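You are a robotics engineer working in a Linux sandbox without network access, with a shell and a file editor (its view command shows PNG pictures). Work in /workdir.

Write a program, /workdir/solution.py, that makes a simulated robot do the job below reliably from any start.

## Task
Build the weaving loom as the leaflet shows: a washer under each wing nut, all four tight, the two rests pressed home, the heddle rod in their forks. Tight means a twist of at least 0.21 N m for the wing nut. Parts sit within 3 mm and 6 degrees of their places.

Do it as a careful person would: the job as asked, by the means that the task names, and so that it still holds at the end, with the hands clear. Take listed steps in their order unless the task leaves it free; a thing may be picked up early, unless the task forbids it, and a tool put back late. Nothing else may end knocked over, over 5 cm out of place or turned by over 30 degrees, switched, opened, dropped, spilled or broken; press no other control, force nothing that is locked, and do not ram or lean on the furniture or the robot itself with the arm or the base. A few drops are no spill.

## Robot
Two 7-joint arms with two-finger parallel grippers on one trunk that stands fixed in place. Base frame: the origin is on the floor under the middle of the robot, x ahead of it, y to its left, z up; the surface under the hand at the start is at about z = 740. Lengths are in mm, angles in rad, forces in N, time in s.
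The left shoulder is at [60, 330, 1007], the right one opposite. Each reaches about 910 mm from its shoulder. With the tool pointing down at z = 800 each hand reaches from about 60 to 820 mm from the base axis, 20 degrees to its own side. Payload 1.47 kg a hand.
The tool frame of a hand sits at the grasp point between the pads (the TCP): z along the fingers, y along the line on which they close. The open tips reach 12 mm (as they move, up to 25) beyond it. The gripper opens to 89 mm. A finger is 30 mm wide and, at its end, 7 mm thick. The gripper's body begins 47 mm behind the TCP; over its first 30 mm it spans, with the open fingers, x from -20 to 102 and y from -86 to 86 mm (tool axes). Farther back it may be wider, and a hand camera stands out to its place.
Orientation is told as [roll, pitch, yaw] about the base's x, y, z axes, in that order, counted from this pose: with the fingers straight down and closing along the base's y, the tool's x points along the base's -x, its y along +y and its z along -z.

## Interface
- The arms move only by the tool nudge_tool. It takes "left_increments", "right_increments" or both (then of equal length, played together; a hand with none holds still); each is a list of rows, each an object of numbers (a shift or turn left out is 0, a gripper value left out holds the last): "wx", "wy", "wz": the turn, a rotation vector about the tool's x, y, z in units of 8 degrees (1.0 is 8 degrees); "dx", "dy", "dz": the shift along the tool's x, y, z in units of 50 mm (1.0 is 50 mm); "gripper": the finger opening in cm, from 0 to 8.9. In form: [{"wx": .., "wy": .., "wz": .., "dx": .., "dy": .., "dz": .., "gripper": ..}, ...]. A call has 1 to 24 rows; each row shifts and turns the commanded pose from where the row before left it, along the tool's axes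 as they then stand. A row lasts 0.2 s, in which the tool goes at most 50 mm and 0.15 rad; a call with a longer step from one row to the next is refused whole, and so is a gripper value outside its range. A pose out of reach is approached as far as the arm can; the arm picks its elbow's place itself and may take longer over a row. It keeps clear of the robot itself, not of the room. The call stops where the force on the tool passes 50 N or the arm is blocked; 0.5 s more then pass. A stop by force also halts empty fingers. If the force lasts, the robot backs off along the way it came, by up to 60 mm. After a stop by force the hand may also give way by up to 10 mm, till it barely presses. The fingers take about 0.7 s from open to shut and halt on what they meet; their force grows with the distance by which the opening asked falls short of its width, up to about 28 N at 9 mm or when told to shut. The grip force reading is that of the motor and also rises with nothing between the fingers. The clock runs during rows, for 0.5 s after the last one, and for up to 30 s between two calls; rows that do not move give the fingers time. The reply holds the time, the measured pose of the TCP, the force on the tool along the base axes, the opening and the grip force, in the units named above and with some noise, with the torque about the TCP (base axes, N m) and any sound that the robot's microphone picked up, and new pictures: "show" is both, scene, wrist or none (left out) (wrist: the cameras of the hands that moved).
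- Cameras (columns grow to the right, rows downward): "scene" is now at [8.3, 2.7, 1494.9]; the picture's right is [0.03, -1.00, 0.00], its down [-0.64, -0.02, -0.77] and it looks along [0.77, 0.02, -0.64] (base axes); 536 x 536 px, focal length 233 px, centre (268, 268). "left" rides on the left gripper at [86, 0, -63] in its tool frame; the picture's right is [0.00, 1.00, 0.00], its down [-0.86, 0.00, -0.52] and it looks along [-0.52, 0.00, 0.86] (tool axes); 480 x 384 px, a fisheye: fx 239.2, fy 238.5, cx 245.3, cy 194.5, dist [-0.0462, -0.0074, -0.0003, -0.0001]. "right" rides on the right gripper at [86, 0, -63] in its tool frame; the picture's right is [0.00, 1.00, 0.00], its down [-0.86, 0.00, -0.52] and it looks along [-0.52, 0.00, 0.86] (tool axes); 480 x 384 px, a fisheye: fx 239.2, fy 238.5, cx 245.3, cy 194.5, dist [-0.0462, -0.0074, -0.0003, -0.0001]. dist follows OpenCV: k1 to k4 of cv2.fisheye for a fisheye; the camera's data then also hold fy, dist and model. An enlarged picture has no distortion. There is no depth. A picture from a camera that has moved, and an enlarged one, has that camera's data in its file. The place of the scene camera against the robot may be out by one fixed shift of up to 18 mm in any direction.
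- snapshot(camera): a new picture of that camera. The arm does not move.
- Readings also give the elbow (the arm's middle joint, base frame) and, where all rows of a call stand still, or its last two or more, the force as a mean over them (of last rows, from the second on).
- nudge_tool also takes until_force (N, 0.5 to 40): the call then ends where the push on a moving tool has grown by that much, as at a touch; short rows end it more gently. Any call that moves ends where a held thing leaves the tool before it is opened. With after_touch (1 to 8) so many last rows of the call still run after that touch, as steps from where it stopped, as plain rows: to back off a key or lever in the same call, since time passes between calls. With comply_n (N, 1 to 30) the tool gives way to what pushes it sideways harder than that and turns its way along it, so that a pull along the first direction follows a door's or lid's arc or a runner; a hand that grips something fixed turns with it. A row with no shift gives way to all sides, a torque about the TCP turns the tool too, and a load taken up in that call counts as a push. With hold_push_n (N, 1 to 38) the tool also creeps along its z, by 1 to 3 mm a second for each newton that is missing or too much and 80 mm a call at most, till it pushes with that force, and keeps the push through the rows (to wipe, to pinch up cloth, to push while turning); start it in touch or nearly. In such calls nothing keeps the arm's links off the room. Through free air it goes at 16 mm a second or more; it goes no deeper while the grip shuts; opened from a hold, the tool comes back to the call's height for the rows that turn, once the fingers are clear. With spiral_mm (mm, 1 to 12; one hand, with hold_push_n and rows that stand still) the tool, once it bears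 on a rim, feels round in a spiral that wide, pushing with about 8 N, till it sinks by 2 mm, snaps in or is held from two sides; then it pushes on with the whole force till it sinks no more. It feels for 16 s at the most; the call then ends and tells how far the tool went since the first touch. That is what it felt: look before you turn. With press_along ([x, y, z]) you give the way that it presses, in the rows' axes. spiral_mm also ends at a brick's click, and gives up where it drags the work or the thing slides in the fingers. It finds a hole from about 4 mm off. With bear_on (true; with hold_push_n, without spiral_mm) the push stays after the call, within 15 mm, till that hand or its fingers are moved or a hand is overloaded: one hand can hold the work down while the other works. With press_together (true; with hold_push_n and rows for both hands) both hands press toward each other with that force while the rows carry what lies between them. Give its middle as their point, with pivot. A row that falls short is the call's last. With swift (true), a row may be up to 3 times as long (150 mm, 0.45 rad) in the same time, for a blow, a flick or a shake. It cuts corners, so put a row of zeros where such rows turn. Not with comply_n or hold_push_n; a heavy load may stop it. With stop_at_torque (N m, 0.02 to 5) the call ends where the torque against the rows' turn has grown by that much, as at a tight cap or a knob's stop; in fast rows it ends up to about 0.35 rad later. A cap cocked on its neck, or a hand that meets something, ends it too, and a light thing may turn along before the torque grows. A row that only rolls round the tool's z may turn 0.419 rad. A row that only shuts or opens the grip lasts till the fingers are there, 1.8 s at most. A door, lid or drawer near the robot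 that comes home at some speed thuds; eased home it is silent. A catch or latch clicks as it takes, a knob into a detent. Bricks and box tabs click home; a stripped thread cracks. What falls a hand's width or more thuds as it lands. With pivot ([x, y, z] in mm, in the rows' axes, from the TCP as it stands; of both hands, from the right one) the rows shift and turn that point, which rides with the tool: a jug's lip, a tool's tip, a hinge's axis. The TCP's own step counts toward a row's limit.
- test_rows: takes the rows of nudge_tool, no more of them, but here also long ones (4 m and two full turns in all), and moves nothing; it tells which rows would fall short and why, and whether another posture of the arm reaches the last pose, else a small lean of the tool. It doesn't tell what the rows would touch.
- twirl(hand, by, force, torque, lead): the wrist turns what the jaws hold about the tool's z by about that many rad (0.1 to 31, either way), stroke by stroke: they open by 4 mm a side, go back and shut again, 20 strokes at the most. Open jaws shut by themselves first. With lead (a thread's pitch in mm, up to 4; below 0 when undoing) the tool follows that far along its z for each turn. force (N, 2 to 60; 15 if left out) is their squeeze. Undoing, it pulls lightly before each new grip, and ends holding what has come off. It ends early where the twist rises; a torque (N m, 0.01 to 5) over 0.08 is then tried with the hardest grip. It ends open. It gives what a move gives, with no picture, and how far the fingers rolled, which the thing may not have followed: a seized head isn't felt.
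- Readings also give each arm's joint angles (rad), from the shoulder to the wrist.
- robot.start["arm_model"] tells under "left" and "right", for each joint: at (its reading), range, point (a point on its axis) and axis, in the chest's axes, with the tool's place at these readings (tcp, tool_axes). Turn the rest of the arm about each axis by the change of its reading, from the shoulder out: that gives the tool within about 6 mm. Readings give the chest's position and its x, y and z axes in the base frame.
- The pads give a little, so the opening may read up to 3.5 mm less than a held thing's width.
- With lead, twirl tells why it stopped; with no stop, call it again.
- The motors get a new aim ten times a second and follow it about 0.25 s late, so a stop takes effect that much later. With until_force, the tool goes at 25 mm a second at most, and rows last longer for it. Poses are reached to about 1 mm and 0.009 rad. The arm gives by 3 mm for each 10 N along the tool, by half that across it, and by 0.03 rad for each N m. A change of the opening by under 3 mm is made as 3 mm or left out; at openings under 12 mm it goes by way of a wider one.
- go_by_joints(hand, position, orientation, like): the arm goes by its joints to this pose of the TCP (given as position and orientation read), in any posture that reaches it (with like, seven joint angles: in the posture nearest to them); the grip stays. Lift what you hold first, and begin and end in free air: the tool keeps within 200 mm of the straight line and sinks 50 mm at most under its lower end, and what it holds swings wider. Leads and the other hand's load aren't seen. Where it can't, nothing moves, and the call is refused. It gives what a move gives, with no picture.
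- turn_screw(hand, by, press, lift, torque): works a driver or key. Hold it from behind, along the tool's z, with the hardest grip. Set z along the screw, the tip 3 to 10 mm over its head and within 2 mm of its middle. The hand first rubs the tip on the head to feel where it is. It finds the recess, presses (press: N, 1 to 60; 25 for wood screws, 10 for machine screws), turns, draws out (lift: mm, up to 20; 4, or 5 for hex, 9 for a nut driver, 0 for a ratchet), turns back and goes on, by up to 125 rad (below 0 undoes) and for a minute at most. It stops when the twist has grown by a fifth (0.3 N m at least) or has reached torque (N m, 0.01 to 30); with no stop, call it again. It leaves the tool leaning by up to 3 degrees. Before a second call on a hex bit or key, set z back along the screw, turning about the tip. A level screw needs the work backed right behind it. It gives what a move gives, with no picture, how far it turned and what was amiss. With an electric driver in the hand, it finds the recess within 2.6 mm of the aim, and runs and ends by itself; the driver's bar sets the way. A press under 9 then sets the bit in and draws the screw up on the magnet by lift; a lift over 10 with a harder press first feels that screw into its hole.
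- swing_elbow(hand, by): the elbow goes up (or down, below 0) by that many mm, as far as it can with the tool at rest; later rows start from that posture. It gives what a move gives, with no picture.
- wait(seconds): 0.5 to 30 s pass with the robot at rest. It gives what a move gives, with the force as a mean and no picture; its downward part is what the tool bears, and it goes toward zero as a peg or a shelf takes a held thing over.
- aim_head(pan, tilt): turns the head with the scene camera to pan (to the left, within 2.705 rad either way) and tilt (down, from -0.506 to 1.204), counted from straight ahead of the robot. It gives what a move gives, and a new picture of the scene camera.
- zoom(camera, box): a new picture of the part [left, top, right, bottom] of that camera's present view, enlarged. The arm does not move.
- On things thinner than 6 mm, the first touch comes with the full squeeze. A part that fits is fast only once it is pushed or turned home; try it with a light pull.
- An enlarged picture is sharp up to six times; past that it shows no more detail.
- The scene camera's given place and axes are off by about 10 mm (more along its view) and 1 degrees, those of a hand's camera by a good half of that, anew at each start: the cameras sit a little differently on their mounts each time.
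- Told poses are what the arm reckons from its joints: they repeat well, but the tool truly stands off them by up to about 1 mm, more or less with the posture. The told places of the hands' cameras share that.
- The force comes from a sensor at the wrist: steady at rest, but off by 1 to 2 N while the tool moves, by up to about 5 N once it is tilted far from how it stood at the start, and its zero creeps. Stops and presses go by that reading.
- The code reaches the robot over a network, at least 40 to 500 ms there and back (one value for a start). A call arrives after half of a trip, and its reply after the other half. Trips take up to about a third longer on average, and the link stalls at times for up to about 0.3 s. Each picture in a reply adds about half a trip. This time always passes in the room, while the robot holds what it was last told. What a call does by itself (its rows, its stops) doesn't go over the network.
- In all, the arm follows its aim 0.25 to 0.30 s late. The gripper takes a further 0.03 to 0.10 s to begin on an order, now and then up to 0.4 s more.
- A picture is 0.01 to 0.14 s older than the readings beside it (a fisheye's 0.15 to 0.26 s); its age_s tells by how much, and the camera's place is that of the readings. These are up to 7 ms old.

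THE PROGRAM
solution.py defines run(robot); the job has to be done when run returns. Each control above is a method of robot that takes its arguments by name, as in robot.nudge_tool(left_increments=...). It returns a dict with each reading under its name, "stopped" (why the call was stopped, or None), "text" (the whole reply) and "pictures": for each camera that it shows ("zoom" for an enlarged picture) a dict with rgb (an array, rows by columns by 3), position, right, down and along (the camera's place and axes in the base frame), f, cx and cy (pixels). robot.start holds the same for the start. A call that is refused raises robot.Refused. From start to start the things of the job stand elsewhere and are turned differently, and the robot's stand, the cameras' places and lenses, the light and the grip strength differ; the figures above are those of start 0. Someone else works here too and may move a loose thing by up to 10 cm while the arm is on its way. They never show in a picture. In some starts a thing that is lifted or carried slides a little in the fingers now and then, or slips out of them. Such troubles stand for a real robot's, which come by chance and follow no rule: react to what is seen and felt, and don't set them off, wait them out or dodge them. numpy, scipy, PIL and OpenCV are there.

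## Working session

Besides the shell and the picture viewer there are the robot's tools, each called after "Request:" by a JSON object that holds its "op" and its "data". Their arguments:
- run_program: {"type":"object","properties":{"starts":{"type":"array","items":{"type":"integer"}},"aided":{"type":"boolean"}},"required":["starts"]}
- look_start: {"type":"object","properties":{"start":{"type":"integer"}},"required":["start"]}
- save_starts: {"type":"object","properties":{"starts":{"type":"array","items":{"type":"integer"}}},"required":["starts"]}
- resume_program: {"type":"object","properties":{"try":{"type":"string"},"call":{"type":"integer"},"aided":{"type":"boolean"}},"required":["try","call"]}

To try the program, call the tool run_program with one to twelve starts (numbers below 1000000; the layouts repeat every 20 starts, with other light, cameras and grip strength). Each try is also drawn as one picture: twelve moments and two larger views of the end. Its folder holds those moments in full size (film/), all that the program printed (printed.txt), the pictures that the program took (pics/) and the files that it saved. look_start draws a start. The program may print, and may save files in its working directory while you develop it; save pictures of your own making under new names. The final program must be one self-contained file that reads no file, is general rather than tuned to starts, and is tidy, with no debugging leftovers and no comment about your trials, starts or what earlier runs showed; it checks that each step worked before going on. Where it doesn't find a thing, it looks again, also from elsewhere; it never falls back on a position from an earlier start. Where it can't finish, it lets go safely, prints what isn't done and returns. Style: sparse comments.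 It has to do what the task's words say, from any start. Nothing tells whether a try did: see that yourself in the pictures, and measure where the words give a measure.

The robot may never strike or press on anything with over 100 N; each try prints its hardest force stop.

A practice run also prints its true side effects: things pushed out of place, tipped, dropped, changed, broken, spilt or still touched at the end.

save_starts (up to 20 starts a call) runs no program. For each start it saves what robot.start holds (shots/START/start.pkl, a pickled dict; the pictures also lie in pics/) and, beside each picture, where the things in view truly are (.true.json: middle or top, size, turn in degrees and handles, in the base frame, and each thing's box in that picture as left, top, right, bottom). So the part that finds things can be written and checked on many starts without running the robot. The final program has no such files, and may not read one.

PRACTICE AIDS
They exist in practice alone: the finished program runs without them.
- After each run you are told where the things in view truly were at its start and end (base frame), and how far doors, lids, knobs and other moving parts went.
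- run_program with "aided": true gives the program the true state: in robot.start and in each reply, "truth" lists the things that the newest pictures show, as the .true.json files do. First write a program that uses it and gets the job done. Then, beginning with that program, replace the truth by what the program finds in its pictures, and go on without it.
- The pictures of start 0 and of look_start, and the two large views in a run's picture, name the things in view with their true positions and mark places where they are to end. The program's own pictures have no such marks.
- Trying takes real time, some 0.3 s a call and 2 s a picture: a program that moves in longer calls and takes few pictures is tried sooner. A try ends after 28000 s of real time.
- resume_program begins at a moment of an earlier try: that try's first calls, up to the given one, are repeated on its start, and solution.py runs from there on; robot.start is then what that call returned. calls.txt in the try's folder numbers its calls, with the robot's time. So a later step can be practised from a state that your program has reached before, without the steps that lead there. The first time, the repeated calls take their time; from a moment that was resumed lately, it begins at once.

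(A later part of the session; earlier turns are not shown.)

```bash
cd /workdir && for s in 242 248 244; do echo "== $s"; grep -E 'STEP' runs/028_start$s/dev.log | sed -E 's/ +/ /g; s/STEP //; s/^ //; s/\.[0-9] #[0-9]+//' | tr '\n' ';'; echo; done; ./lf 028_start242 380 760 200
```

```text
== 242
0 begin r0;44 lay_rail r178;92 lay_rail r370;126 check r530;139 lay_beam 0 r565;171 lay_beam 1 r702;209 put_washer 0 r904;242 put_washer 2 r1060;277 put_washer 1 r1245;313 put_washer 3 r1443;356 check r1660;371 start_nut 0 r1716;452 start_nut 0 r2005;612 check r3594;625 square r3638;649 check r3812;661 screw_on 0 r3857;699 check r4117;711 start_nut 1 r4162;755 start_nut 1 r4365;913 start_nut 2 r6024;999 start_nut 2 r6372;1160 start_nut 3 r7800;1280 start_nut 3 r8222;1444 check r9539;1459 put_rest 0 r9579;1503 press_rest 0 r9760;1521 put_rest 1 r9853;1614 press_rest 1 r10202;1635 put_rod r10342;1672 check r10489;
== 248
0 begin r0;58 lay_rail r208;105 lay_rail r356;167 lay_rail r580;205 check r740;222 lay_beam 0 r786;270 lay_beam 1 r1004;313 put_washer 0 r1175;360 put_washer 2 r1410;409 put_washer 1 r1635;448 put_washer 3 r1826;496 check r2102;518 start_nut 0 r2164;666 start_nut 0 r2696;838 check r4549;852 square r4605;881 check r4881;897 square r4932;927 check r5214;943 square r5263;973 check r5511;989 screw_on 0 r5563;1023 check r5825;1036 start_nut 1 r5872;1217 start_nut 1 r6662;1312 start_nut 1 r7013;1494 start_nut 2 r8719;1535 start_nut 2 r8835;1729 start_nut 3 r10429;1980 start_nut 3 r11180;2151 check r12980;2173 put_rest 0 r13043;2240 press_rest 0 r13504;
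== 244
0 begin r0;64 lay_rail r228;123 lay_rail r421;199 lay_rail r688;250 check r910;270 lay_beam 0 r964;315 lay_beam 1 r1158;365 put_washer 0 r1387;408 put_washer 2 r1597;464 put_washer 1 r1853;516 put_washer 3 r2099;575 check r2399;600 start_nut 0 r2462;714 start_nut 0 r2870;827 start_nut 0 r3359;995 start_nut 0 r3941;1219 check r5789;1235 screw_on 0 r5843;1276 check r6166;1293 start_nut 1 r6223;1384 start_nut 1 r6579;1466 start_nut 1 r6904;1650 start_nut 2 r8510;1733 start_nut 2 r8784;1931 start_nut 3 r10363;1984 start_nut 3 r10516;2041 start_nut 3 r10716;2230 check r12419;2252 put_rest 0 r12483;2365 put_rest 0 r12830;2448 press_rest 0 r13147;2470 put_rest 1 r13290;
385 v96 met 0.63 <wing nut [640.7 -242.6 757.9] yaw -108.6 tilt 116.0>
385 study <wing nut [567.5 -139.7 757.9] yaw -107.4 tilt 115.6>
395 v98 met 0.70 <wing nut [566.6 -139.8 757.9] yaw -106.9 tilt 115.8>
395 study <wing nut [731.6 -149.1 757.9] yaw -28.8 tilt 115.6>
403 v100 met 0.72 <wing nut [730.4 -149.8 757.9] yaw -28.6 tilt 115.7>
403 study <wing nut [508.6 -229.5 756.2] yaw 162.8 tilt 99.0>
411 v102 met 0.62 <wing nut [507.2 -229.5 756.2] yaw 164.2 tilt 98.5>
411 (<[574. -142. 754.] right c3.8 w32+9 p0/r0->p75 [328. 15. 745.]> True) 10.5s
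428 inspect v104 r <wing nut [566.4 -140. 757.9] yaw -106.8 tilt 115.4> d [0.2 0.1 -0.1 0.8 -0.1 -0.1] met 0.73
428 clasp <[574. -142. 754.] right c2.2 w32+9 p0/r0->p74 [328. 15. 745.]>
433 lower -0.23 miss [0.54 0.02] F [-0.6 0. 0.3] w 40.5
435 grip 22.8 32.0
437 regard v105 r w 32.0 [-18.2 0.2 16.8] yaw 88.6 tilt 64.6 d [0.2 -0.6 0.4 0.4 -1.6 -2.4] met 0.85
437 put <[574. -142. 800.] right c2.2 w32+9 p0/r0->p74 [328. 15. 745.]>
446 regard v106 r w 31.5 [-18.3 1.6 17.2] yaw 83.4 tilt 65.3 d [1.3 0.4 -0. 0.9 -10.7 1.5] met 0.87
449 lower 3.25 miss [0.41 0.2] F [-0.3 -1.1 1.] w 31.5
452 inspect v107 r <wing nut [330.3 15.9 740.] yaw 34.4 tilt 0.0> d [0.9 1.3 -3.2 -0. -0. 3.5] met 0.36
452 STEP start_nut 0 r2005
452 (<[330. 16. 749.] left c0.9 w2+14 p0/r-0->p0 [676. 323. 797.]> True) 0.0s
465 inspect v108 l <wing nut [330.7 15.6 740.] yaw 34.1 tilt 0.0> d [0.2 -0.5 0. 0. -0. -0.4] met 0.63
465 clasp <[331. 16. 749.] left c0.4 w2+14 p-0/r0->p0 [676. 323. 797.]>
474 lower 0.74 miss [-0.34 -0.12] F [-0.3 -0.4 0.] w 16.1
475 grip 0 2.8
477 regard v109 l w 2.8 [-0.4 -0.1 35.4] yaw -180.0 tilt 179.7 d [0.1 -0.1 -0.6 0. 0.2 -0.1] met 0.81
487 refit v110 [-0.3 -0.7 0.] 0.1 met 0.73
487 regard v112 l w 2.8 [-0.5 -0.1 35.5] yaw 180.0 tilt 179.5 d [0.1 -0. -0.2 -0.1 0.3 0.1] met 0.79
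487 gauge v111 washer 0 met 0.91 [-0.5 0. -0.5]
497 lower 1.93 miss [0.78 -0.5] F [0.3 -0.3 0.1] w 2.8
608  stopped in row 6 (left hand): the torque grew by the amount asked; 
608 P=4 T=0.11 [675.3 323. 822.5] w 2.8 F [-0.8 0.2 0.] M -0.1 J7 1.107
612 STEP check r3594
625 refit v113 [-2.3 2.7 0.] -0.9 met 0.80
625 gauge v113 washer 2 met 1.00 [0.4 0.2 0.2]
625 gauge v113 washer 3 met 1.00 [-0. 0.3 0.2]
625 gauge v113 washer 1 met 1.00 [-0.1 0.7 0.3]
625 gauge v113 wing nut 0 met 0.91 [0. -0.1 0.2]
625 audit [] built 9 [[1.4, -2.4], [1.5, -2.4]]
625 STEP square r3638
625 slide_rail
631 inspect v117 l <rail [491.4 204.5 749.4] yaw 89.4 tilt 0.0> d [-0.3 -0.4 -0. 0. -0. 0.] met 0.92
631 clasp <[491. 205. 773.] left c0.3 w32+14 p0/r0->p0 [491. 205. 749.]>
640 lower 0.19 miss [0.39 0.47] F [-0.1 0.3 -0.3] w 45.5
641 grip 23 32.0
641 regard v119 l w 32.0 [1.4 0. 28.6] yaw 180.0 tilt 179.4 d [-1.1 0. -0.3 0.1 0.4 0.] met 1.00
649 STEP check r3812
661 refit v121 [-0. 0.8 0.] -0.3 met 0.62
661 gauge v121 washer 2 met 1.00 [-0.1 -0.5 0.4]
661 gauge v121 washer 3 met 1.00 [-0. 0.6 0.2]
661 gauge v121 washer 1 met 1.00 [0. 0.5 0.2]
661 gauge v121 wing nut 0 met 0.89 [-0. -0.7 -0.4]
661 audit [] built 9 [[0.8, -0.3], [2.2, -0.3]]
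661 STEP screw_on 0 r3857
674 refit v125 [-0.4 -1.2 0.] -0.0 met 0.85
674 gauge v125 wing nut 0 met 0.75 [-0. 0. -0.1]
685 lower -0.28 miss [-0.44 -0.1] F [-0.1 0.1 -0.1] w 41.6
686 grip 0 2.8
695 wring l [674. 323. 822.] [-0.2, 0.1, 22.2, 0.02] +0.20 [-0.2, 0.3, 24.0, 0.03] +0.40 [2.1, -0.5, 24.2, 0.25] +0.28 [1.2, -0.3, 25.7, 0.43] end [-0.3 0. 0.] [1.2 -0.3 -0.2]
699 STEP check r4117
711 refit v127 [0.4 1.2 0.] 0.1 met 0.73
711 gauge v127 washer 2 met 1.00 [0.3 0.2 0.3]
711 gauge v127 washer 3 met 1.00 [0.4 0.9 0.3]
711 gauge v127 washer 1 met 1.00 [-0. 0.5 0.3]
711 audit [] built 9 [[0.6, -0.4], [1.4, -0.4]]
711 STEP start_nut 1 r4162
711 (<[505. -238. 755.] right c3.9 w32+9 p0/r-6->p61 [329. 17. 744.]> True) 5.3s
726 inspect v131 r <wing nut [508. -229.9 756.2] yaw 162.8 tilt 98.6> d [-0.8 0.1 0.2 0.3 1.8 3.2] met 0.53
726 clasp <[506. -238. 755.] right c2.9 w32+9 p0/r-2->p62 [329. 17. 744.]>
734 lower -0.50 miss [0.27 0.22] F [-0.6 -0.3 2.8] w 40.5
736 grip 22.8 32.0
738 regard v132 r w 32.0 [-18. 0.3 18.8] yaw 90.7 tilt 81.4 d [0.3 -0.1 0.8 -0.2 -2. 18.2] met 0.84
738 put <[506. -239. 800.] right c2.9 w32+9 p0/r-2->p62 [329. 17. 744.]>
748 regard v133 r w 32.0 [-18.1 0.3 18.9] yaw 91.0 tilt 81.5 d [0. 0.1 -0.1 0.2 0.3 0.6] met 0.83
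752 lower 0.16 miss [0.43 0.17] F [-0.3 -0.1 -0.1] w 32.0
755 inspect v134 r <wing nut [331.2 17.2 740.] yaw 73.7 tilt 0.0> d [0.4 0.2 -0.1 -0. 0. 3.8] met 0.39
755 STEP start_nut 1 r4365
755 (<[331. 17. 749.] left c0.8 w2+14 p0/r-0->p-0 [672. 88. 797.]> True) 0.0s
```

```bash
cd /workdir && cat hand.py | sed -n 95,344p
```

```text
        self.load, self.grasp = None, None
        self.in_air, self.snaps = self.felt, 0

    def reading(self, what):
        return np.array(self.state[f'{self.name}_{what}'], float)

    @property
    def pose(self):
        return frame(Rot.from_euler('xyz', self.reading('orientation')).as_matrix() @ DOWN, self.reading('position'))

    @property
    def opening(self):
        return float(self.reading('gripper_width'))

    @property
    def joints(self):
        return self.reading('joint angles')

    @property
    def felt(self):
        """The force on the tool, and the twist against a screw's tightening."""
        return np.r_[self.reading('wrist_force'), self.reading('ft_torque')[2]]

    @property
    def borne(self):
        return self.felt - self.in_air

    @property
    def winding(self):
        """The last joint's angle, counted so that it falls as a screw is tightened."""
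        return -self.joints[6] * np.sign(self.arm.axis[6] @ self.arm.tool[:3, 2])

    def call(self, control, **args):
        """Tells why the move ended early, if it did."""
        try:
            reply = getattr(self.robot, control)(**args)
        except self.robot.Refused as refusal:
            self.aim = self.pose
            raise Refusal(str(refusal))
        self.state.update(reply)
        off = inv(self.aim) @ self.pose
        give = np.linalg.norm(self.reading('wrist_force'))
        if reply['stopped'] or np.linalg.norm(off[:3, 3]) > 2.5 + 0.4 * give or angle_of(off[:3, :3]) > 0.025 + 0.002 * give:
            self.aim = self.pose
        self.rested = False
        self.snaps += 'snap' in reply['text'].partition('heard')[2]
        if self.load:
            self.load.T = self.pose @ self.grasp
            if 'left the tool' in (reply['stopped'] or ''):
                name, self.load = self.load.kind.name, None
                raise Lost(f'a {name} has slipped out of the hand')
        return reply['stopped'] or ('the arm leant on something' if 'leant on' in reply['text'] else None)

    def way(self, start, goal, step):
        """Poses along a straight line, turning evenly."""
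        spin = Rot.from_matrix(goal[:3, :3] @ start[:3, :3].T).as_rotvec()
        shift = goal[:3, 3] - start[:3, 3]
        n = int(np.ceil(max(np.linalg.norm(shift) / step, np.linalg.norm(spin) / 0.14, 1e-3)))
        return [frame(turn(spin * s) @ start[:3, :3], start[:3, 3] + shift * s) for s in np.arange(1, n + 1) / n]

    def follow(self, poses, pause=0, openings=None, **how):
        """Plays the poses, then that many still rows, with openings by row; tells why the hand stopped, if it did."""
        poses = poses + poses[-1:] * pause
        for first in range(0, len(poses), 24):
            rows = []
            for i, T in enumerate(poses[first:first + 24], first):
                d = inv(self.aim) @ T
                values = np.r_[d[:3, 3] / 50, Rot.from_matrix(d[:3, :3]).as_rotvec() / np.radians(8)].round(6)
                rows.append({k: float(v) for k, v in zip(('dx', 'dy', 'dz', 'wx', 'wy', 'wz'), values) if v})
                if i in (openings or {}):
                    rows[-1]['gripper'] = float(np.clip(openings[i], 0, 89)) / 10
                rows[-1] = rows[-1] or {'dz': 0.0}
                self.aim = T
            stopped = self.call('nudge_tool', **{f'{self.name}_increments': rows}, **how)
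            if stopped:
                return stopped
        self.rested = pause > 1
        return None

    def move(self, *goals, step=40.0, **how):
        poses = [self.aim]
        for goal in goals:
            poses += self.way(poses[-1], goal, step)
        return self.follow(poses[1:], **how)

    def shift(self, by, **how):
        return self.move(shifted(self.aim, by), **how)

    def rolled(self, angle, step=0.41):
        """The poses of a turn about the tool's own axis."""
        n = int(np.ceil(abs(angle) / step + 1e-6))
        return [self.aim @ frame(rz(angle * s)) for s in np.arange(1, n + 1) / n]

    def wound(self, angle, step=0.41):
        return self.rolled(self.winding - angle, step)

    def settle(self, goal, within=0.35, lever=30.0):
        """Works off what the joints leave short of the pose."""
        for _ in range(4):
            off = goal[:3, :3] @ self.pose[:3, :3].T
            miss = goal[:3, 3] - self.pose[:3, 3]
            if max(np.linalg.norm(miss[:2]), abs(miss[2]) / 2, lever * angle_of(off)) < within:
                break
            self.move(frame(off @ self.aim[:3, :3], self.aim[:3, 3] + miss), pause=1)

    def wring(self, push, rolls):
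        """Presses straight down with that force while it turns by these angles, and then eases off."""
        arm = (self.pose[:3, 3] - self.arm.shoulder) * [1, 1, 0] / 640
        give = np.diag([0.3, 0.3, 0.72 * arm @ arm]) + 0.27 * (np.outer(arm, UP) + np.outer(UP, arm))
        sunk = np.zeros(3)
        for roll in chain((0, 0), rolls):
            miss = self.borne[:3] - push * UP
            shift = give @ miss / max(1, np.abs(miss).max() / 14)
            self.insist(self.move(shifted(self.aim, shift) @ frame(rz(roll)), step=4, pause=1))
            sunk += shift
        twist = self.borne[3]
        self.move(shifted(self.aim, -sunk) @ frame(rz(-0.06 * twist)), step=5)
        self.aim = self.pose
        return twist

    def grip(self, opening):
        stopped = self.follow([self.aim], openings={0: opening})
        self.rested = True
        return stopped

    def rest(self):
        if not self.rested:
            self.follow([self.aim])
            self.rested = True

    def above(self, T, height):
        """The pose so much higher, drawn in as far as the arm's reach asks."""
        T = lifted(T, height)
        while self.arm.slack(T) < 6:
            T = shifted(T, 2 * unit((self.arm.shoulder - T[:3, 3]) * [1, 1, 0.2]))
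        return T

    def outline(self):
        """The corners of the hand and its load, in tool axes."""
        corners = [box(*b) for b in hand_boxes(self.opening)]
        return np.vstack(corners + ([apply(self.grasp, self.load.kind.shape.V)] if self.load else []))

    def route(self, a, b, wall, depth=3):
        """Postures by which the joints go from a to b in nearly straight legs, high enough and short of the wall."""
        outline, path, low, far = self.outline(), [], [], []
        for q in np.linspace(a, b, 13):
            T, (centres, radii) = self.arm.forward(q)[0], self.arm.balls(q)
            swept = apply(T, outline)
            path.append(T)
            low.append(SWING_Z - min(swept[:, 2].min(), (centres[:, 2] - radii).min()))
            far.append(max(swept[:, 0].max(), (centres[:, 0] + radii).max()) - wall + 15)
        line = np.array(path)[:, :3, 3] - path[0][:3, 3]
        stray = np.linalg.norm(line - np.linspace(0, line[-1], 13), axis=1).max()
        if depth == 0 or (stray < 140 and max(low) < max(low[0], low[-1], 10) + 8 and max(far) < max(far[0], far[-1], -2) + 2
                          and line[:, 2].min() > min(line[-1, 2], 0) - 30):
            return [b]
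        middle = self.arm.solve(self.above(shifted(path[6], -max(max(far) + 10, 0) * X), max(max(low), 0)), (a + b) / 2)
        middle = (a + b) / 2 if middle is None else middle
        return self.route(a, middle, wall, depth - 1) + self.route(middle, b, wall, depth - 1)

    def swing(self, posture, wall):
        for q in self.route(self.joints, posture, wall):
            self.aim = T = self.arm.forward(q)[0]
            stopped = self.call('go_by_joints', hand=self.name, position=T[:3, 3].tolist(), like=q.tolist(),
                                orientation=Rot.from_matrix(T[:3, :3] @ DOWN).as_euler('xyz').tolist())
            self.aim = self.pose
            self.insist(stopped)

    def travel(self, goal, wall=np.inf, opening=None):
        """Goes up, over by the joints, and down to the pose, keeping on this side of the wall."""
        like = next((q for q in (self.arm.posture(goal, ease) for ease in (0, -40)) if q is not None), None)
        if like is None:
            raise Trouble(f'the {self.name} hand cannot reach {goal[:3, 3].round()}')
        off = inv(self.aim) @ goal
        if np.linalg.norm(off[:3, 3]) > 50 or angle_of(off[:3, :3]) > 0.35 or np.abs(like - self.joints).max() > 0.5:
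            start, end = (self.above(T, max(SWING_Z - apply(T, self.outline())[:, 2].min(), 0)) for T in (self.aim, goal))
            if start[2, 3] > self.aim[2, 3] + 5:
                self.insist(self.move(start, step=30))
            exact = self.arm.solve(end, like)
            like = like if exact is None else exact
            try:
                self.swing(like, wall)
            except Refusal:
                self.insist(self.move(self.above(self.aim, 60)))
                self.swing(self.arm.posture(frame(pointing(0), [450, 300 * self.side, 960])), wall)
                self.swing(like, wall)
        self.insist(self.move(goal, step=30, pause=2, openings=None if opening is None else {0: opening}))

    def insist(self, stopped):
        if stopped:
            raise Trouble(f'the {self.name} hand was stopped: {stopped}')

    def view(self, picture):
        view = View(picture, self.fix, self.cast)
        view.tool = view.told @ inv(self.mount)
        body = [box(*b) for b in hand_boxes(self.opening)[[0, 2, 7, 10]]]
        view.hidden_by = [(Shape(finger_parts(self.opening) + body), view.tool)]
        view.margin = 0.3 if self.opening < 5 else 1.5
        return view

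    def zoom(self, left, top, right, bottom):
        self.rest()
        self.in_air = self.felt
        reply = self.robot.zoom(camera=self.name, box=[int(left), int(top), int(right), int(bottom)])
        return self.view(reply['pictures']['zoom'])

    def look(self, points, margin=8.0):
        """An enlarged picture that holds these points with a margin in mm."""
        self.rest()
        self.lens.T = self.pose @ self.mount @ self.fix
        points = np.reshape(points, (-1, 3))
        uv = self.lens.project(points)
        half = np.clip(np.ptp(uv, axis=0).max() / 2 + margin * self.lens.scale(points.mean(0)), 36, 150)
        centre = np.clip((uv.min(0) + uv.max(0)) / 2, half, self.lens.size - half)
        return self.zoom(*(centre - half), *(centre + half))

    def eye_pose(self, target, yaw, height):
        """The upright pose that has the camera so high over the target."""
        R = pointing(yaw)
        return frame(R, target + height * UP - R @ self.mount[:3, 3])

    def study_fingers(self):
        """Finds how the camera sits on its mount from the outlines of the fingers."""
        self.travel(frame(pointing(-self.side * 1.9, 0.85), [370, 400 * self.side, 890]))
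        self.fingers = []
        for opening, area in ((89, (120, 134, 370, 384)), (50, (150, 194, 340, 384)), (20, (160, 200, 330, 370))):
            self.grip(opening)
            view = self.zoom(*area)
            view.hidden_by = []
            self.fingers.append((view, finger_shape(self.opening)))
        tries = []
        for x, y in ((0, 0), (6, 0), (-6, 0), (0, 7), (0, -7)):
            tries.append(self.fit_mount(frame(p=[x, y, 0]), 9))
            if tries[-1][-1] > 0.9:
                break
        self.fix = self.fit_mount(max(tries, key=lambda found: found[-1])[0], 1)[0]

    def fit_mount(self, fix, reach, stands=(), board=np.eye(4)):
        """The camera's mount and the board's pose that best suit the fingers and these sets of views."""
        def place(x):
            to_told = inv(nudged(fix, x))
            items = [(v, shape, v.T @ to_told @ inv(self.mount)) for v, shape in self.fingers]
            for k, views in enumerate(stands):
                error = nudged(views[0].tool, x[9 + 6 * k:]) @ inv(views[0].tool)
                seen = to_told @ inv(views[0].told) @ error @ nudged(board, np.r_[x[6:8], 0, 0, 0, x[8]])
                items += [(v, shape, v.T @ seen) for v in views for shape in (BOARD, FIXTURES)]
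            return items

        x, met = fit(place, [8, 8, 8, 1, 1, 1, 8, 8, 2] + [0.5, 0.5, 0.7, 0.12, 0.12, 0.12] * len(stands), reach, rounds=7)
        return nudged(fix, x), nudged(board, np.r_[x[6:8], 0, 0, 0, x[8]]), met
```

```bash
cd /workdir && ./lf 028_start257 740 935 190; head -c 1500 runs/028_start257/calls.txt; ls runs/028_start257/pics | head -8
```

```text
753 refit v127 [1.4 -0.3 0.] 0.1 met 0.74
753 gauge v127 washer 2 met 1.00 [-0. -0.7 0.4]
753 gauge v127 washer 1 met 1.00 [-0.3 0.1 0.3]
753 gauge v127 washer 3 met 1.00 [-0.5 0.3 0.4]
753 audit [] built 9 [[0.8, -1.3], [1.6, -1.3]]
753 STEP start_nut 1 r4561
753 (<[743. -248. 754.] right c3.8 w32+9 p0/r-0->p75 [328. 15. 745.]> True) 0.6s
766 inspect v131 r <wing nut [741.4 -241.7 757.9] yaw -173.0 tilt 115.3> d [0.4 -0.6 1.3 1.1 -0.4 -0.2] met 0.74
766 clasp <[742. -249. 754.] right c2.3 w32+9 p0/r-0->p74 [328. 15. 745.]>
776 lower -1.53 miss [0.45 -0.25] F [-0.4 0.1 -0.1] w 40.9
778 grip 22.8 31.9
781 regard v132 r w 31.9 [-20.1 0.1 17.9] yaw 89.7 tilt 65.4 d [0.1 1.8 -1.3 1. -1.2 0.2] met 0.83
781 put <[743. -248. 798.] right c2.3 w32+9 p0/r-0->p74 [328. 15. 745.]>
791 regard v133 r w 31.9 [-20.2 0.1 18.] yaw 90.3 tilt 65.4 d [-0. 0.1 -0.1 -0.1 0.6 1.5] met 0.83
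795 lower 1.08 miss [0.3 0.29] F [-0.6 0. 0.6] w 31.9
799 inspect v134 r <wing nut [329.1 15. 740.] yaw 26.8 tilt 0.0> d [0.6 1.3 -1. -0. 0. -7.9] met 0.47
799 STEP start_nut 1 r4760
799 (<[329. 15. 749.] right c0.7 w2+14 p0/r0->p-0 [675. -19. 797.]> True) 0.1s
809 inspect v135 r <wing nut [330.7 14.2 740.] yaw 27.1 tilt 0.0> d [1. -1.4 0. 0. -0. 0.6] met 0.72
809 clasp <[331. 14. 749.] right c0.2 w2+14 p-0/r-0->p-0 [675. -19. 797.]>
813 lower -0.66 miss [-0.38 -0.66] F [-0.2 0.1 0.] w 16.4
815 grip 0 2.8
817 regard v136 r w 2.8 [0.1 -0.1 33.2] yaw -0.4 tilt 179.8 d [-0.6 0.1 0.5 -0.2 0.2 0.3] met 0.66
820 PRINT a wing nut has slipped out of the hand [88.7, 0.0]
821 survey
839 locate v137 [0.3 -0.8 0.2 0.3]
839 refit v137 [0.4 -0.1 0.] -0.3 met 0.90
862 refit v155 [-1.6 1.8 0.] 0.0 met 0.75
862 gauge v155 washer 2 met 1.00 [-0. -0.6 0.4]
862 gauge v155 washer 1 met 1.00 [-0.2 0.1 0.3]
862 gauge v155 washer 3 met 1.00 [-0.5 0.3 0.4]
862 audit [] built 9 [[1.0, -1.4], [1.9, -1.4]]
862 STEP start_nut 1 r5026
862 study <wing nut [691.6 -226.2 756.2] yaw 157.3 tilt 99.1>
887 v159 met 0.60 <wing nut [691.7 -224.7 756.2] yaw 157.5 tilt 98.6>
887 study <wing nut [288.8 62.5 749.5] yaw -8.2 tilt 119.0>
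887 PRINT the right hand cannot reach [229. 66. 843.] [88.7, 88.7]
887 survey
906 locate v161 [-0.2 -2.2 -0.1 -4.8]
906 refit v161 [-0.8 -1.2 0.] -0.1 met 0.88
930 refit v179 [0.3 0.3 0.] 0.3 met 0.77
930 gauge v179 washer 2 met 1.00 [-0.1 -0.9 0.3]
930 gauge v179 washer 1 met 1.00 [-0.3 0.1 0.3]
930 gauge v179 washer 3 met 1.00 [-0.4 0.3 0.4]
930 audit [] built 9 [[1.2, -1.0], [1.1, -1.0]]
930 STEP start_nut 1 r5253
930 study <wing nut [287.7 60.9 749.] yaw -9.7 tilt 116.5>
930 PRINT the left hand cannot reach [230. 67. 847.] [88.7, 88.7]
930 survey

1 2.3 s go_by_joints
2 3.6 s nudge_tool
3 4.6 s nudge_tool
4 4.7 s zoom
5 6.2 s nudge_tool
6 6.3 s zoom
7 7.8 s nudge_tool
8 8.0 s zoom
9 15.4 s go_by_joints
10 16.7 s nudge_tool
11 17.6 s nudge_tool
12 17.8 s zoom
13 19.2 s nudge_tool
14 19.4 s zoom
15 20.7 s nudge_tool
16 20.8 s zoom
17 27.5 s go_by_joints
18 28.9 s nudge_tool
19 29.0 s zoom
20 29.3 s zoom
21 32.6 s go_by_joints
22 33.9 s nudge_tool
23 34.1 s zoom
24 34.4 s zoom
25 34.7 s zoom
26 34.9 s zoom
27 35.2 s zoom
28 35.5 s zoom
29 35.8 s zoom
30 36.1 s zoom
31 36.4 s zoom
32 38.7 s go_by_joints
33 40.0 s nudge_tool
34 46.6 s go_by_joints
35 48.5 s nudge_tool
36 48.7 s zoom
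37 48.9 s zoom
38 52.1 s go_by_joints
39 53.5 s nudge_tool
40 53.6 s zoom
41 53.9 s zoom
42 54.2 s zoom
43 54.5 s zoom
44 54.8 s zoom
45 55.1 s zoom
46 55.4 s zoom
47 55.6 s zoom
48 55.9 s zoom
49 71.3 s go_by_joints
50 72.6 s nudge_tool
51 75.6 s go_by_joints
52 77.7 s nudge_tool
53 77.9 s zoom
54 78.2 s zoom
55 80.0 s nudge_tool
56 81.1 s nudge_tool
57 82.2 s nudge_tool
58 83.3 s nudge_tool
59 84.5 s nudge_tool
60 87.2 s nudge_tool
61 88.3 s nudge_tool
62 90.4 s nudge_tool
63 90.6 s zoom
64 90.9 s zoom
65 92.3 s nudge_tool
66 94.7 s go_by_joints
67 97.1 s go_by_joints
68 98.7 s nudge_tool
69 98.8 s zoom
70 99.1 s zoom
71 101.2 s nudge_tool
72 102.3 s nudge_tool
73 103.4 s nudge_tool
74 104.5 s nudge_tool
75 105.7 s nudge_tool
76 107.8 s nudge_tool
77 108.9 s nudge_tool
78 111.1 s nudge_tool
79 111.2 s zoom
80 111.5 s zoom
81 113.3 s nudge_tool000_left.json
000_left.png
000_right.json
000_right.png
000_scene.json
000_scene.png
004_zoom.json
004_zoom.png
```

```bash
cd /workdir && cat plan.py; sed -n 1,95p hand.py
```

```text
from hand import *
from collections import Counter, namedtuple
from itertools import islice, product

PAD_HALF, PAD_INSET, INSIDE_EDGE = 14.5, 1.4, 3.0
Carry = namedtuple('Carry', 'cost thing hand grip tool opening grasp goal release')


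def both(*values):
    return (0.0,) + tuple(s * v for v in values for s in (1, -1))


def either_way(T):
    return [(0.0, T), (0.0, T @ HALF)]


def frames(R, places):
    T = np.tile(frame(R), (len(places), 1, 1))
    T[:, :3, 3] = places
    return T


def distance(boxes, P):
    """The least distance, along an axis, of these points from these boxes."""
    return min([np.maximum(b[:, 0] - P, P - b[:, 1]).max(1).min() for b in boxes]) if len(P) else np.inf


class Grip:
    """A way to hold a kind: the pads close along axis on an anchor, which lies one of these margins inside them."""

    def __init__(self, axis, width, anchors, margins, pitches=(0.0,), rolls=(0.0,), floor=1.5, cost=0.0, slack=14, aside=None):
        self.axis, self.width, self.floor, self.slack = axis, width, floor, slack
        self.anchors = np.array(anchors, float)
        self.turns = [(turn([0, p, 0]), turn([r, 0, 0]), cost + 1.6 * abs(p) + 8 * abs(r)) for p, r in product(pitches, rolls)]
        seats = np.array([(x, m) for m in margins for x in aside or both(7.0, PAD_HALF - m)])
        self.seats = np.c_[seats[:, 0], np.zeros(len(seats)), tip_depth(width) - PAD_INSET - seats[:, 1]]
        self.seat_costs = 2 * (1 - seats[:, 1] / margins[0]) ** 2 + 0.6 * (seats[:, 0] / 12) ** 4
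        tips = np.vstack([p[p[:, 2] > 0] for p in finger_parts(width)[:2]])
        tips = tips[np.abs(tips[:, 1]) > width / 2 + 3]
        body = np.vstack([box(*b) for b in hand_boxes(width + slack)[:4]])
        self.lows = np.vstack([tips, body])
        self.heights = np.r_[np.full(len(tips), floor), np.full(len(body), 5.0)]

    def poses(self, T):
        """Costs, tool poses, and those poses square to the thing, as it sits once the pads have closed."""
        anchors = apply(T, self.anchors)[:, None]
        costs = (np.linalg.norm(self.anchors - self.anchors[0], axis=1)[:, None] / 40 + self.seat_costs).ravel()
        for sign, (pitch, roll, cost) in product((1, -1), self.turns):
            y = sign * T[:3, :3] @ self.axis
            z = unit(y[2] * y - UP)
            square = np.stack([np.cross(y, z), y, z], 1) @ pitch
            if abs(y[2]) < 0.7 and abs((square @ roll)[2, 1]) < 0.6:
                yield (costs + cost,) + tuple(frames(R, (anchors - self.seats @ R.T).reshape(-1, 3)) for R in (square @ roll, square))


def bar_grip(width, height, margins):
    return Grip(Y, width, [(x, 0, height) for x in both(25, 50, 70)], margins, both(0.15, 0.3, 0.45), both(0.1, 0.2, 0.3))


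LEANS = both(0.15, 0.3, 0.45, 0.6, 0.75, 0.9, 1.05, 1.17)
NUT_WINGS = Grip(Y, 2.5, [(0, 0, 14.5)], [3.8])
OVER_EDGE = Grip(Y, 16, [(0, 0, 0.8)], [3.0], aside=(21.6, -21.6), slack=16)
GRIPS = {
    rail: [bar_grip(32, 10, [5.5, 3, 1])],
    beam: [bar_grip(30, 8, [4.5, 2, 0.5])],
    rod: [bar_grip(22, 0, [6.5, 4.5, 3])],
    washer: [Grip(Y, 18.06, [(0, 0, 0.8)], [3.0, 2.3], both(0.12, 0.25, 0.38, 0.5)), OVER_EDGE],
    nut: [Grip(X, 31.8, [(0, 0, NUT_TIP)], [4, 3, 2.5, 2.1, 1.7], LEANS, both(0.1, 0.2), floor=-0.2, slack=9)],
    rest: [Grip(X, 40, [(0, 0, z) for z in (24, 16, 31)], [7, 5, 4, 3], LEANS, both(0.15), floor=0.8),
           Grip(Y, 16, [(0, 0, 17)], [7, 4], LEANS, cost=0.3),
           Grip(UP, 50, [(0, 0, 13)], [5, 3], both(0.2), cost=3.0)],
}
LYING = {nut: turn([np.radians(116), 0, 0]), rest: turn([np.pi / 2, 0, 0])}


class Planner:
    def __init__(self, bench, hands):
        self.bench, self.hands = bench, hands
        self.failed = []

    def clear_of_room(self, grip, tools):
        clear = (tools[:, 2, 2] < -0.22) & ((tools[:, 2, :3] @ grip.lows.T - grip.heights).min(1) + tools[:, 2, 3] >= TABLE_Z)
        P = grip.lows @ tools[clear, :3, :3].transpose(0, 2, 1) + tools[clear, None, :3, 3]
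        clear[clear] = ((P[..., 2] - self.bench.ground(P, 1.5) >= grip.heights) & (P[..., 0] < self.bench.wall)).all(1)
        return clear

    def crowding(self, grip, tool, own, others):
        """A cost for how little room the hand has there, and the opening that suits it; None if it has no room."""
        back = inv(tool)
        own, others = apply(back, own), apply(back, others)
        others = others[(np.abs(others - [35, 0, -50]) < [80, 90, 110]).all(1)]
        for slack, cost in ((grip.slack, 0.0), (8, 0.3), (5.5, 1.0)):
            boxes = hand_boxes(grip.width + slack)
            fingers = boxes[[5, 6, 8, 9]]
            fingers[0, 1, 0], fingers[2, 1, 1] = grip.width / 2, -grip.width / 2
            fingers[[0, 2], 2, 1] = tip_depth(grip.width)
            near = min(distance(fingers, others), distance(boxes[[0, 1, 2, 3, 4, 7, 10]], np.vstack([own, others])) - 3)
            if near > (3.0 if slack > 6 else 0.8):
                return cost + 0.3 * max(3 - near, 0), grip.width + slack
        return None

    def strain(self, hand, tool, load=None):
        """A cost for how hard the pose is on the arm; None if it is out of reach or the arm would touch something."""
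        q = hand.arm.posture(tool) if hand.arm.slack(tool) > 7 else None
        if q is None:
            return None
        centres, radii = hand.arm.balls(q)
        centres += tool[:3, 3] - hand.arm.forward(q)[0][:3, 3]
        room = min((centres[:, 2] - radii - self.bench.ground(centres, 40)).min(), (self.bench.wall - centres[:, 0] - radii).min())
        low = centres[:, 2] - radii < SWING_Z
        if low.any():
            room = min([room] + [(t.gap(centres[low]) - radii[low]).min() for t in self.bench.things if t is not load]
                       + [(600 - np.abs(centres[low, 1] - self.bench.board[1, 3]) - radii[low]).min()])
        if room < 12:
            return None
        tried = sum(h is hand and angle_of(T[:3, :3].T @ tool[:3, :3]) < 0.2 and np.linalg.norm((T - tool)[:3, 3]) < 15 for h, T in self.failed)
        return (max(25 - hand.arm.slack(tool), 0) / 25 + max(abs(q[6]) - 2.4, 0) + max(30 - room, 0) / 30
                + 0.05 * np.abs(q - LIKED).sum() + 1.2 * tried)

    def surroundings(self, thing, place):
        return np.vstack([t.points for t in self.bench.near(place, 260, [thing])] + [np.zeros((1, 3))])

    def carries(self, thing, T, goals, grips, hands=None, limit=np.inf):
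        """The cheapest way to take the thing at T and bring it to one of the (cost, pose) goals with one grip."""
        picks = []
        for grip in grips if goals else ():
            for costs, tools, squares in grip.poses(T):
                picks += [(costs[k], grip, tools[k], squares[k]) for k in np.flatnonzero(self.clear_of_room(grip, tools))]
        points = thing.kind.points[::3]
        others = self.surroundings(thing, T[:3, 3])
        goal_costs, poses = np.array([g[0] for g in goals]), np.array([g[1] for g in goals])
        around, best = {}, None
        for cost, grip, tool, square in sorted(picks, key=lambda p: p[0]):
            if cost + goal_costs.min() >= limit - 0.5:
                break
            ends = poses @ inv(T) @ square
            end_costs = goal_costs + 0.5 * np.arccos(np.clip(-ends[:, 2, 2], -1, 1))
            ks = np.flatnonzero(self.clear_of_room(grip, ends) & (cost + end_costs < limit))
            room = self.crowding(grip, tool, apply(T, points), others) if len(ks) else None
            for hand in (hands or self.hands) if room else ():
                near = ks[hand.arm.slack(ends[ks]) > 7]
                strain = self.strain(hand, tool) if len(near) else None
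                if strain is None:
                    continue
                there = inv(hand.aim) @ tool
                so_far = cost + room[0] + strain + 0.5 * (angle_of(there[:3, :3]) > 0.3 or np.linalg.norm(there[:3, 3]) > 120)
                for k in near[np.argsort(end_costs[near])]:
                    if so_far + end_costs[k] >= limit - 0.2:
                        break
                    strain = self.strain(hand, ends[k], thing)
                    if strain is not None and so_far + end_costs[k] + strain < limit:
                        if k not in around:
                            around[k] = self.surroundings(thing, poses[k][:3, 3])
                        release = self.crowding(grip, ends[k], apply(poses[k], points), around[k])
                        total = so_far + end_costs[k] + strain + release[0] if release else np.inf
                        if total < limit:
                            best, limit = Carry(total, thing, hand, grip, tool, room[1], inv(square) @ T, poses[k], release[1]), total
        return best

    def laid(self, kind, R, place):
        """The pose with these axes that has the middle over the place and the lowest point on the ground."""
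        T = frame(R, np.r_[place[:2], 0] - R @ kind.middle)
        return lifted(T, self.bench.ground(place) - apply(T, kind.shape.V)[:, 2].min())

    def free_places(self, count, thing=None):
        """Bare places on the table before the board, the handiest first."""
        long = thing is not None and thing.kind.radius > 60
        places = apply(self.bench.board, grid([-235, -275, -315, -355], np.arange(-400, 401, 50.0), 0).reshape(-1, 3))
        reach = np.linspace(-1, 1, 15)[:, None] * Y * (thing.kind.radius if long else 30)
        others = [t for t in self.bench.things if t is not thing or not long]
        handy = [440, thing.middle[1] if long else 0]
        free = []
        for p in sorted(places, key=lambda p: np.linalg.norm(p[:2] - handy)):
            if (len(free) < count and p[0] > 310 and all(np.linalg.norm(p - other) > 70 for other in free)
                    and min(t.gap(p + reach).min() for t in others) > (45 if long else 60)):
                free.append(p)
        return free

    def resting_poses(self, thing, count):
        """Poses on bare places in which the thing lies steadily."""
        if thing.kind is washer:
            places = [apply(self.bench.board, [x, STRIP_Y, 8]) for x in np.arange(-120, 61, 30.0)]
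            return [frame(self.bench.board[:3, :3], p) for p in places
                    if np.linalg.norm(thing.middle - p) > 20 and all(t.gap(p)[0] > 18 for t in self.bench.all(washer) if t is not thing)]
        if thing.kind in LYING:
            turns = [rz(a) @ LYING[thing.kind] for a in np.arange(8) * np.pi / 4]
        else:
            turns = [rz(np.pi / 2)]
        return [self.laid(thing.kind, R, p) for p in self.free_places(count, thing) for R in turns]

    def resting_goals(self, thing):
        return [goal for T in self.resting_poses(thing, 3) for goal in either_way(T)]

    def upright_goals(self):
        """Poses on a bare place from which a wing nut that is let go comes to stand on its foot."""
        return [(2 * tilt ** 2, self.laid(nut, rz(yaw) @ turn([tilt, 0, 0]), p)) for p in self.free_places(5)
                for yaw in np.arange(12) * np.pi / 6 for tilt in both(0.3, 0.45, 0.56, 0.65, 0.72)]

    def cheapest(self, things, goals_of, grips, limit=np.inf):
        best = None
        for thing in things:
            best = self.carries(thing, thing.T, goals_of(thing), grips, limit=best.cost if best else limit) or best
        return best

    def first_carry(self, things, goals, grips):
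        """A carry of one of the things to a goal, else to a place from which one is possible; and whether it is the former."""
        def stops(thing):
            found = []
            for T in self.resting_poses(thing, 3):
                onward = self.carries(thing, T, goals, grips, limit=7) if len(found) < 12 else None
                found += [(onward.cost + 1.5, T @ way) for way in (np.eye(4), HALF)] if onward else []
            return found

        direct = self.cheapest(things, lambda thing: goals, grips, 9)
        if direct and direct.cost < 5.5:
            return direct, True
        stop = self.cheapest(things, stops, GRIPS[things[0].kind], direct.cost if direct else 14)
        return (stop, False) if stop else (direct, True)

    def has_room(self, thing, T):
        """Whether the hand could come straight down around the thing at T."""
        grip, own, others = GRIPS[thing.kind][0], apply(T, thing.kind.points[::3]), self.surroundings(thing, T[:3, 3])
        return any(self.crowding(grip, tool, own, others) for _, tools, _ in islice(grip.poses(T), 1)
                   for tool in tools[self.clear_of_room(grip, tools)])

    def slides(self, thing):
        """Cost, direction and length of the slides that would bring the thing into the open."""
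        points, others = thing.points[::3], self.bench.near(thing.middle, 110, [thing])
        for yaw, length in product(np.arange(16) * np.pi / 8, (20, 40, 60)):
            d = rz(yaw) @ X
            gaps = [min([t.gap(points + s * d).min() for t in others] + [25]) for s in np.linspace(0, length, 7)]
            after = points + length * d
            outside = (np.abs(apply(inv(self.bench.board), after)[:, :2]) - [180, 440]).max(1)
            if min(gaps) > min(gaps[0], 1) - 1.5 and after[:, 0].max() < self.bench.wall - 40 and (outside.max() < -5 or outside.min() > 8):
                ends = (self.laid(thing.kind, rz(a) @ thing.T[:3, :3], thing.middle + length * d) for a in both(0.5))
                yield length / 40 + d[0] / 3 - gaps[-1] / 10 - 1.5 * sum(self.has_room(thing, T) for T in ends), d, length

    def slides_to_edge(self, thing):
        """The same for a washer that lies flat, toward where it overhangs the edge of what it lies on."""
        others = [t for t in self.bench.things if t is not thing]
        under = next((t for t in others if t.gap(thing.middle - 2.5 * UP)[0] < 0), self.bench.holders)

        def solid(P):
            return (self.bench.ground(P) > P[:, 2]) | np.any([t.gap(P) < 0 for t in others], 0)

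        def free(start, d, first, last, half):
            lane = grid(np.arange(first, last, 4.0), np.linspace(-half, half, 9), 2).reshape(-1, 3)
            return not solid(start + lane @ heading(d).T).any()

        ways = [under.T[:3, :3] @ rz(k * np.pi / 4) @ X for k in range(8)]
        for e, first in [(X, 0)] + list(product(ways, (25, 60, 110, 180))):
            start = thing.middle + first * e
            for d in ways[::2] if free(thing.middle, e, 8, first + 12 * (first > 0), 8) else ():
                edge = solid(start - 2.5 * UP + np.arange(0, 380, 0.25)[:, None] * d).argmin() / 4
                slack = max(hand.arm.slack(frame(pointing(0), start + (edge + 22) * d + 50 * UP)) for hand in self.hands)
                if edge and slack > 10 and free(start, d, 8, edge, 8) and free(start, d, edge - 5, edge + 40, 30):
                    length = edge - INSIDE_EDGE if edge < 30 else min(edge - 15, 150)
                    yield ((first + edge) / 100 + 1, e, first) if first else (edge / 100, d, length)

    def push(self, things):
        """The best stroke by which the shut fingers push a thing: its cost, thing, hand, first touch, direction and length."""
        flat, boxes, sole, best = things[0].kind is washer, hand_boxes(0), box((-16, 16), (-7, 7), (0,)), None
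        slides = [(*slide, thing) for thing in things for slide in (self.slides_to_edge if flat else self.slides)(thing)]
        for (cost, d, length, thing), quarter, aside in product(sorted(slides, key=lambda s: s[0]), range(flat, 4, 1 + flat), both(5, 10)):
            cost += abs(aside) / (20, 10)[quarter % 2 == 0] + 0.3 * (quarter % 2 == 0)
            if best and cost > best[0] - 0.3:
                continue
            R, points = pointing(np.arctan2(d[1], d[0]) + quarter * np.pi / 2), thing.points[::1 if flat else 3]
            line = thing.middle + aside * np.cross(UP, d) + np.arange(-70, length + 1, 2.0)[:, None] * d
            floor = max(self.bench.ground((line[15:, None] + sole @ R.T).reshape(-1, 3), 2).max(), flat * points[:, 2].min())
            tools = frames(R, line * [1, 1, 0] + (floor + 1.4 + tip_depth(0)) * UP)
            gaps = np.array([distance(boxes, apply(inv(T), points)) for T in tools[:36]])
            k = (gaps < 0).argmax()
            if k < 3:
                continue
            others, touch = self.surroundings(thing, thing.middle + length / 2 * d), shifted(tools[k - 1], gaps[k - 1] * d)
            stroke = [shifted(touch, s * d) for s in np.linspace(-5, length, int(length / 8) + 2)]
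            if min(distance(boxes, apply(inv(T), others[others[:, 2] > floor + 0.5])) for T in stroke) < 2:
                continue
            for hand in self.hands:
                strains = [self.strain(hand, T) for T in (stroke[0], stroke[-1])]
                if None not in strains and (best is None or cost + max(strains) < best[0]):
                    best = cost + max(strains), thing, hand, touch, d, length
        return best
from bench import *
from itertools import chain

DOWN = np.diag([-1.0, 1.0, -1.0])
LIKED = np.array([0.3, 0.4, 0.0, 1.3, 0.0, 0.9, 0.0])
SEEDS = [LIKED, LIKED + [0, 0, 0, 0.8, 1.5, 0, -2.2], LIKED + [0, 0, 0, 0.8, -1.5, 0, 2.2]]
SWING_Z = BOARD_Z + 90


def pointing(yaw, pitch=0.0):
    """Tool axes: at yaw 0 the camera is on the far side; pitch leans the hand back from its camera."""
    return rz(yaw + np.pi) @ DOWN @ turn([0, pitch, 0])


def lifted(T, height):
    return shifted(T, height * UP)


class Arm:
    def __init__(self, model, chest):
        self.at, self.range = np.array(model['at']), np.array(model['range'])
        self.point, self.axis = np.array(model['point']) + chest, unit(model['axis'])
        self.tool = frame(Rot.from_matrix(np.transpose(model['tool_axes'])).as_matrix(), np.add(model['tcp'], chest))
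        self.shoulder = self.point[0]
        self.wrist = apply(inv(self.tool), self.point[5])
        self.span = 648.9
        self.solved = {}

    def forward(self, q):
        T, points, axes = np.eye(4), [], []
        for R, p, a in zip(turn(self.axis * (q - self.at)[:, None]), self.point, self.axis):
            points.append(T[:3, :3] @ p + T[:3, 3]), axes.append(T[:3, :3] @ a)
            T = T @ frame(R, p - R @ p)
        return T @ self.tool, np.array(points), np.array(axes)

    def balls(self, q):
        """Centres and radii of balls that hold the forearm and the wrist."""
        T, points, axes = self.forward(q)
        wrist, hinge, z = points[5], axes[5], T[:3, 2]
        back = axes[4] * np.sign(axes[4] @ (points[3] - wrist))
        top = T[:3, 3] + z * self.wrist[2]
        centres = [wrist - 15 * hinge, wrist + 55 * hinge, wrist + 90 * back + 45 * hinge, wrist + 180 * back + 15 * hinge,
                   wrist + 260 * back, top, top + 60 * z, top + 120 * z]
        return np.array(centres), np.array([48, 48, 55, 55, 55, 48, 45, 45.0])

    def slack(self, T):
        """How much farther the arm could stretch at this pose."""
        z = T[..., :3, 2]
        d = T[..., :3, 3] + z * self.wrist[2] - self.shoulder
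        along = (d * z).sum(-1)
        return self.span - np.hypot(along, np.sqrt((d * d).sum(-1) - along ** 2) - np.hypot(*self.wrist[:2]))

    def solve(self, goal, q, liked=None, rounds=50):
        q = np.array(q, float)
        for i in range(rounds):
            T, points, axes = self.forward(q)
            e = np.r_[(goal[:3, 3] - T[:3, 3]) / 300, Rot.from_matrix(goal[:3, :3] @ T[:3, :3].T).as_rotvec()]
            settling = liked is not None and i < rounds // 2
            if not settling and np.linalg.norm(e) < 1e-3:
                return q
            J = np.vstack([np.cross(axes, T[:3, 3] - points).T / 300, axes.T])
            back = J.T @ np.linalg.inv(J @ J.T + 5e-4 * np.eye(6))
            d = back @ e
            if settling:
                d += 0.3 * (np.eye(7) - back @ J) @ (liked - q)
            q = np.clip(q + d / max(1, np.abs(d).max() / 0.4), self.range[:, 0] + 0.05, self.range[:, 1] - 0.05)
        return None

    def ease(self, q):
        """Above 0 where the joints have room, and the wrist and elbow stay clear of the table and the trunk."""
        elbow, wrist = self.forward(q)[1][[3, 5]]
        return min(250 * (np.minimum(q - self.range[:, 0], self.range[:, 1] - q).min() - 0.22), wrist[2] - TABLE_Z - 100,
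                   elbow[2] - TABLE_Z - 250, np.hypot(*elbow[:2]) - 220, np.hypot(*wrist[:2]) - 260, wrist[0] - 150)

    def posture(self, goal, ease=0):
        """Joint angles near the pose with at least that ease, or None."""
        key = (ease, *np.r_[goal[:3, 3] / 20, goal[:3, 0] * 12, goal[:3, 2] * 12].round())
        if self.slack(goal) < 5:
            return None
        if key not in self.solved:
            found = (self.solve(goal, seed, LIKED) for seed in SEEDS)
            self.solved[key] = next((q for q in found if q is not None and self.ease(q) > ease), None)
        return self.solved[key]


class Hand:
    def __init__(self, robot, state, name):
        self.robot, self.state, self.name = robot, state, name
        self.side = 1 if name == 'left' else -1
        self.arm = Arm(state['arm_model'][name], state['chest position'])
        self.lens = View(state['pictures'][name])
        self.mount = inv(self.pose) @ self.lens.told
        self.fix, self.cast = np.eye(4), np.zeros(2)
        self.aim, self.rested = self.pose, True
        self.load, self.grasp = None, None
```

```bash
cd /workdir && ./lf 028_start243 290 345 170; echo ...; ./lf 028_start243 395 420 170; echo ...;  ./lf 028_start243 600 760 150 | grep -v 'gauge'
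```

```text
290 inspect v80 l <washer [688. -75.1 756.8] yaw 0.5 tilt 0.0> d [-1.3 -1.7 0.8 -0. 0. 0.] met 0.79
290 clasp <[688. -75. 758.] left c3.6 w18+6 p14/r0->p14 [724. 112. 791.]>
295 lower 0.17 miss [-0.18 -0.08] F [-0.4 -0.8 0.] w 24.0
296 grip 9.1 17.9
298 regard v81 l w 17.9 [-6.3 -0. 22.9] yaw 0.6 tilt 165.5 d [1.1 0. 0.1 -0.1 -0.4 -0.9] met 0.92
306 refit v82 [-0.9 0.3 0.] 0.1 met 0.76
306 regard v84 l w 17.9 [-6.1 0. 22.7] yaw 0.6 tilt 165.4 d [0.1 -0. 0.2 0.2 0.2 0.1] met 0.99
314 lower 6.47 miss [-0.06 -0.23] F [0. -0.7 0.] w 17.9
319 lower -0.73 miss [0.14 0.57] F [-0.1 -0.5 0.4] w 17.9
322 gauge v85 washer 1 met 0.79 [-1.1 0.4 0.3]
322 STEP put_washer 3 r1482
322 (<[750. -73. 757.] right c2.7 w18+14 p7/r-0->p7 [539. 112. 791.]> True) 4.9s
338 inspect v86 r <washer [749.8 -72.8 756.] yaw 0.5 tilt 0.0> d [0. 0. 0. 0. 0. 0.] met 0.51
338 PRINT a washer is not where it was [23.0, 31.7]
343 survey

...
412 inspect v109 r <washer [752.4 -71.9 756.] yaw 0.5 tilt 0.0> d [0. 0. 0. 0. 0. 0.] met 0.08
412 PRINT a washer is not where it was [89.0, 31.7]
416 survey

...
618 inspect v178 r <washer [752.3 -72.3 756.] yaw 0.5 tilt 0.0> d [0. 0. 0. 0. 0. 0.] met 0.09
618 PRINT a washer is not where it was [89.0, 31.7]
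622 survey
638 locate v179 [-0.9 0.9 -0.2 -1.6]
638 refit v179 [-1.6 -1.2 0.] 0.3 met 0.77
658 refit v197 [2.4 -0.3 0.] -0.1 met 0.70
658 audit [] built 7 [[0.4, -0.6], [0.8, -0.6]]
658 STEP put_washer 3 r2594
658 (<[749. -74. 757.] right c2.6 w18+14 p7/r-0->p7 [538. 112. 791.]> True) 3.1s
684 inspect v201 r <washer [748.6 -73.9 759.5] yaw 0.5 tilt 0.0> d [-0.6 -0.3 3.5 -0. 0. -0.] met 0.80
684 clasp <[749. -74. 760.] right c2.1 w18+14 p7/r0->p7 [538. 112. 791.]>
691 lower 0.19 miss [-0.37 -0.02] F [0.5 0.4 0.5] w 32.3
692 grip 9.1 17.9
694 regard v202 r w 17.9 [8.8 -0.1 22.4] yaw -0.2 tilt 173.4 d [1.5 0.1 0.6 -0.2 -0.4 0.7] met 0.93
703 refit v203 [-0.9 -0.5 0.] 0.8 met 0.71
703 regard v205 r w 17.9 [8.8 -0. 22.3] yaw -0.6 tilt 173.5 d [0. -0. 0.1 0. -0.2 0.6] met 0.88
711 lower 7.25 miss [-0.85 -0.02] F [0.4 0.1 1.] w 17.9
715 lower 6.95 miss [-0.65 -0.02] F [0.5 0.2 1.3] w 17.9
720 lower 0.75 miss [-0.05 0.38] F [0.5 0.2 2.] w 17.9
723 STEP check r3113
743 refit v207 [2.4 -0.3 0.] -1.1 met 0.89
743 audit [] built 8 [[1.0, -3.6], [0.1, -3.6]]
743 STEP square r3197
743 slide_rail
750 inspect v211 l <rail [537.4 228. 749.3] yaw 89.6 tilt 0.0> d [-0.1 0.1 0.3 -0. 0. -0.1] met 0.91
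750 clasp <[537. 228. 773.] left c0.3 w32+14 p0/r-0->p-0 [538. 228. 749.]>
755 lower -0.26 miss [0.69 -0.24] F [-0.6 -0.2 0.5] w 45.4
756 grip 23 32.0
756 regard v213 l w 32.0 [0.1 0. 28.4] yaw 179.7 tilt 179.7 d [-0.5 0. -0.5 0.2 -0. 0.] met 1.00
```

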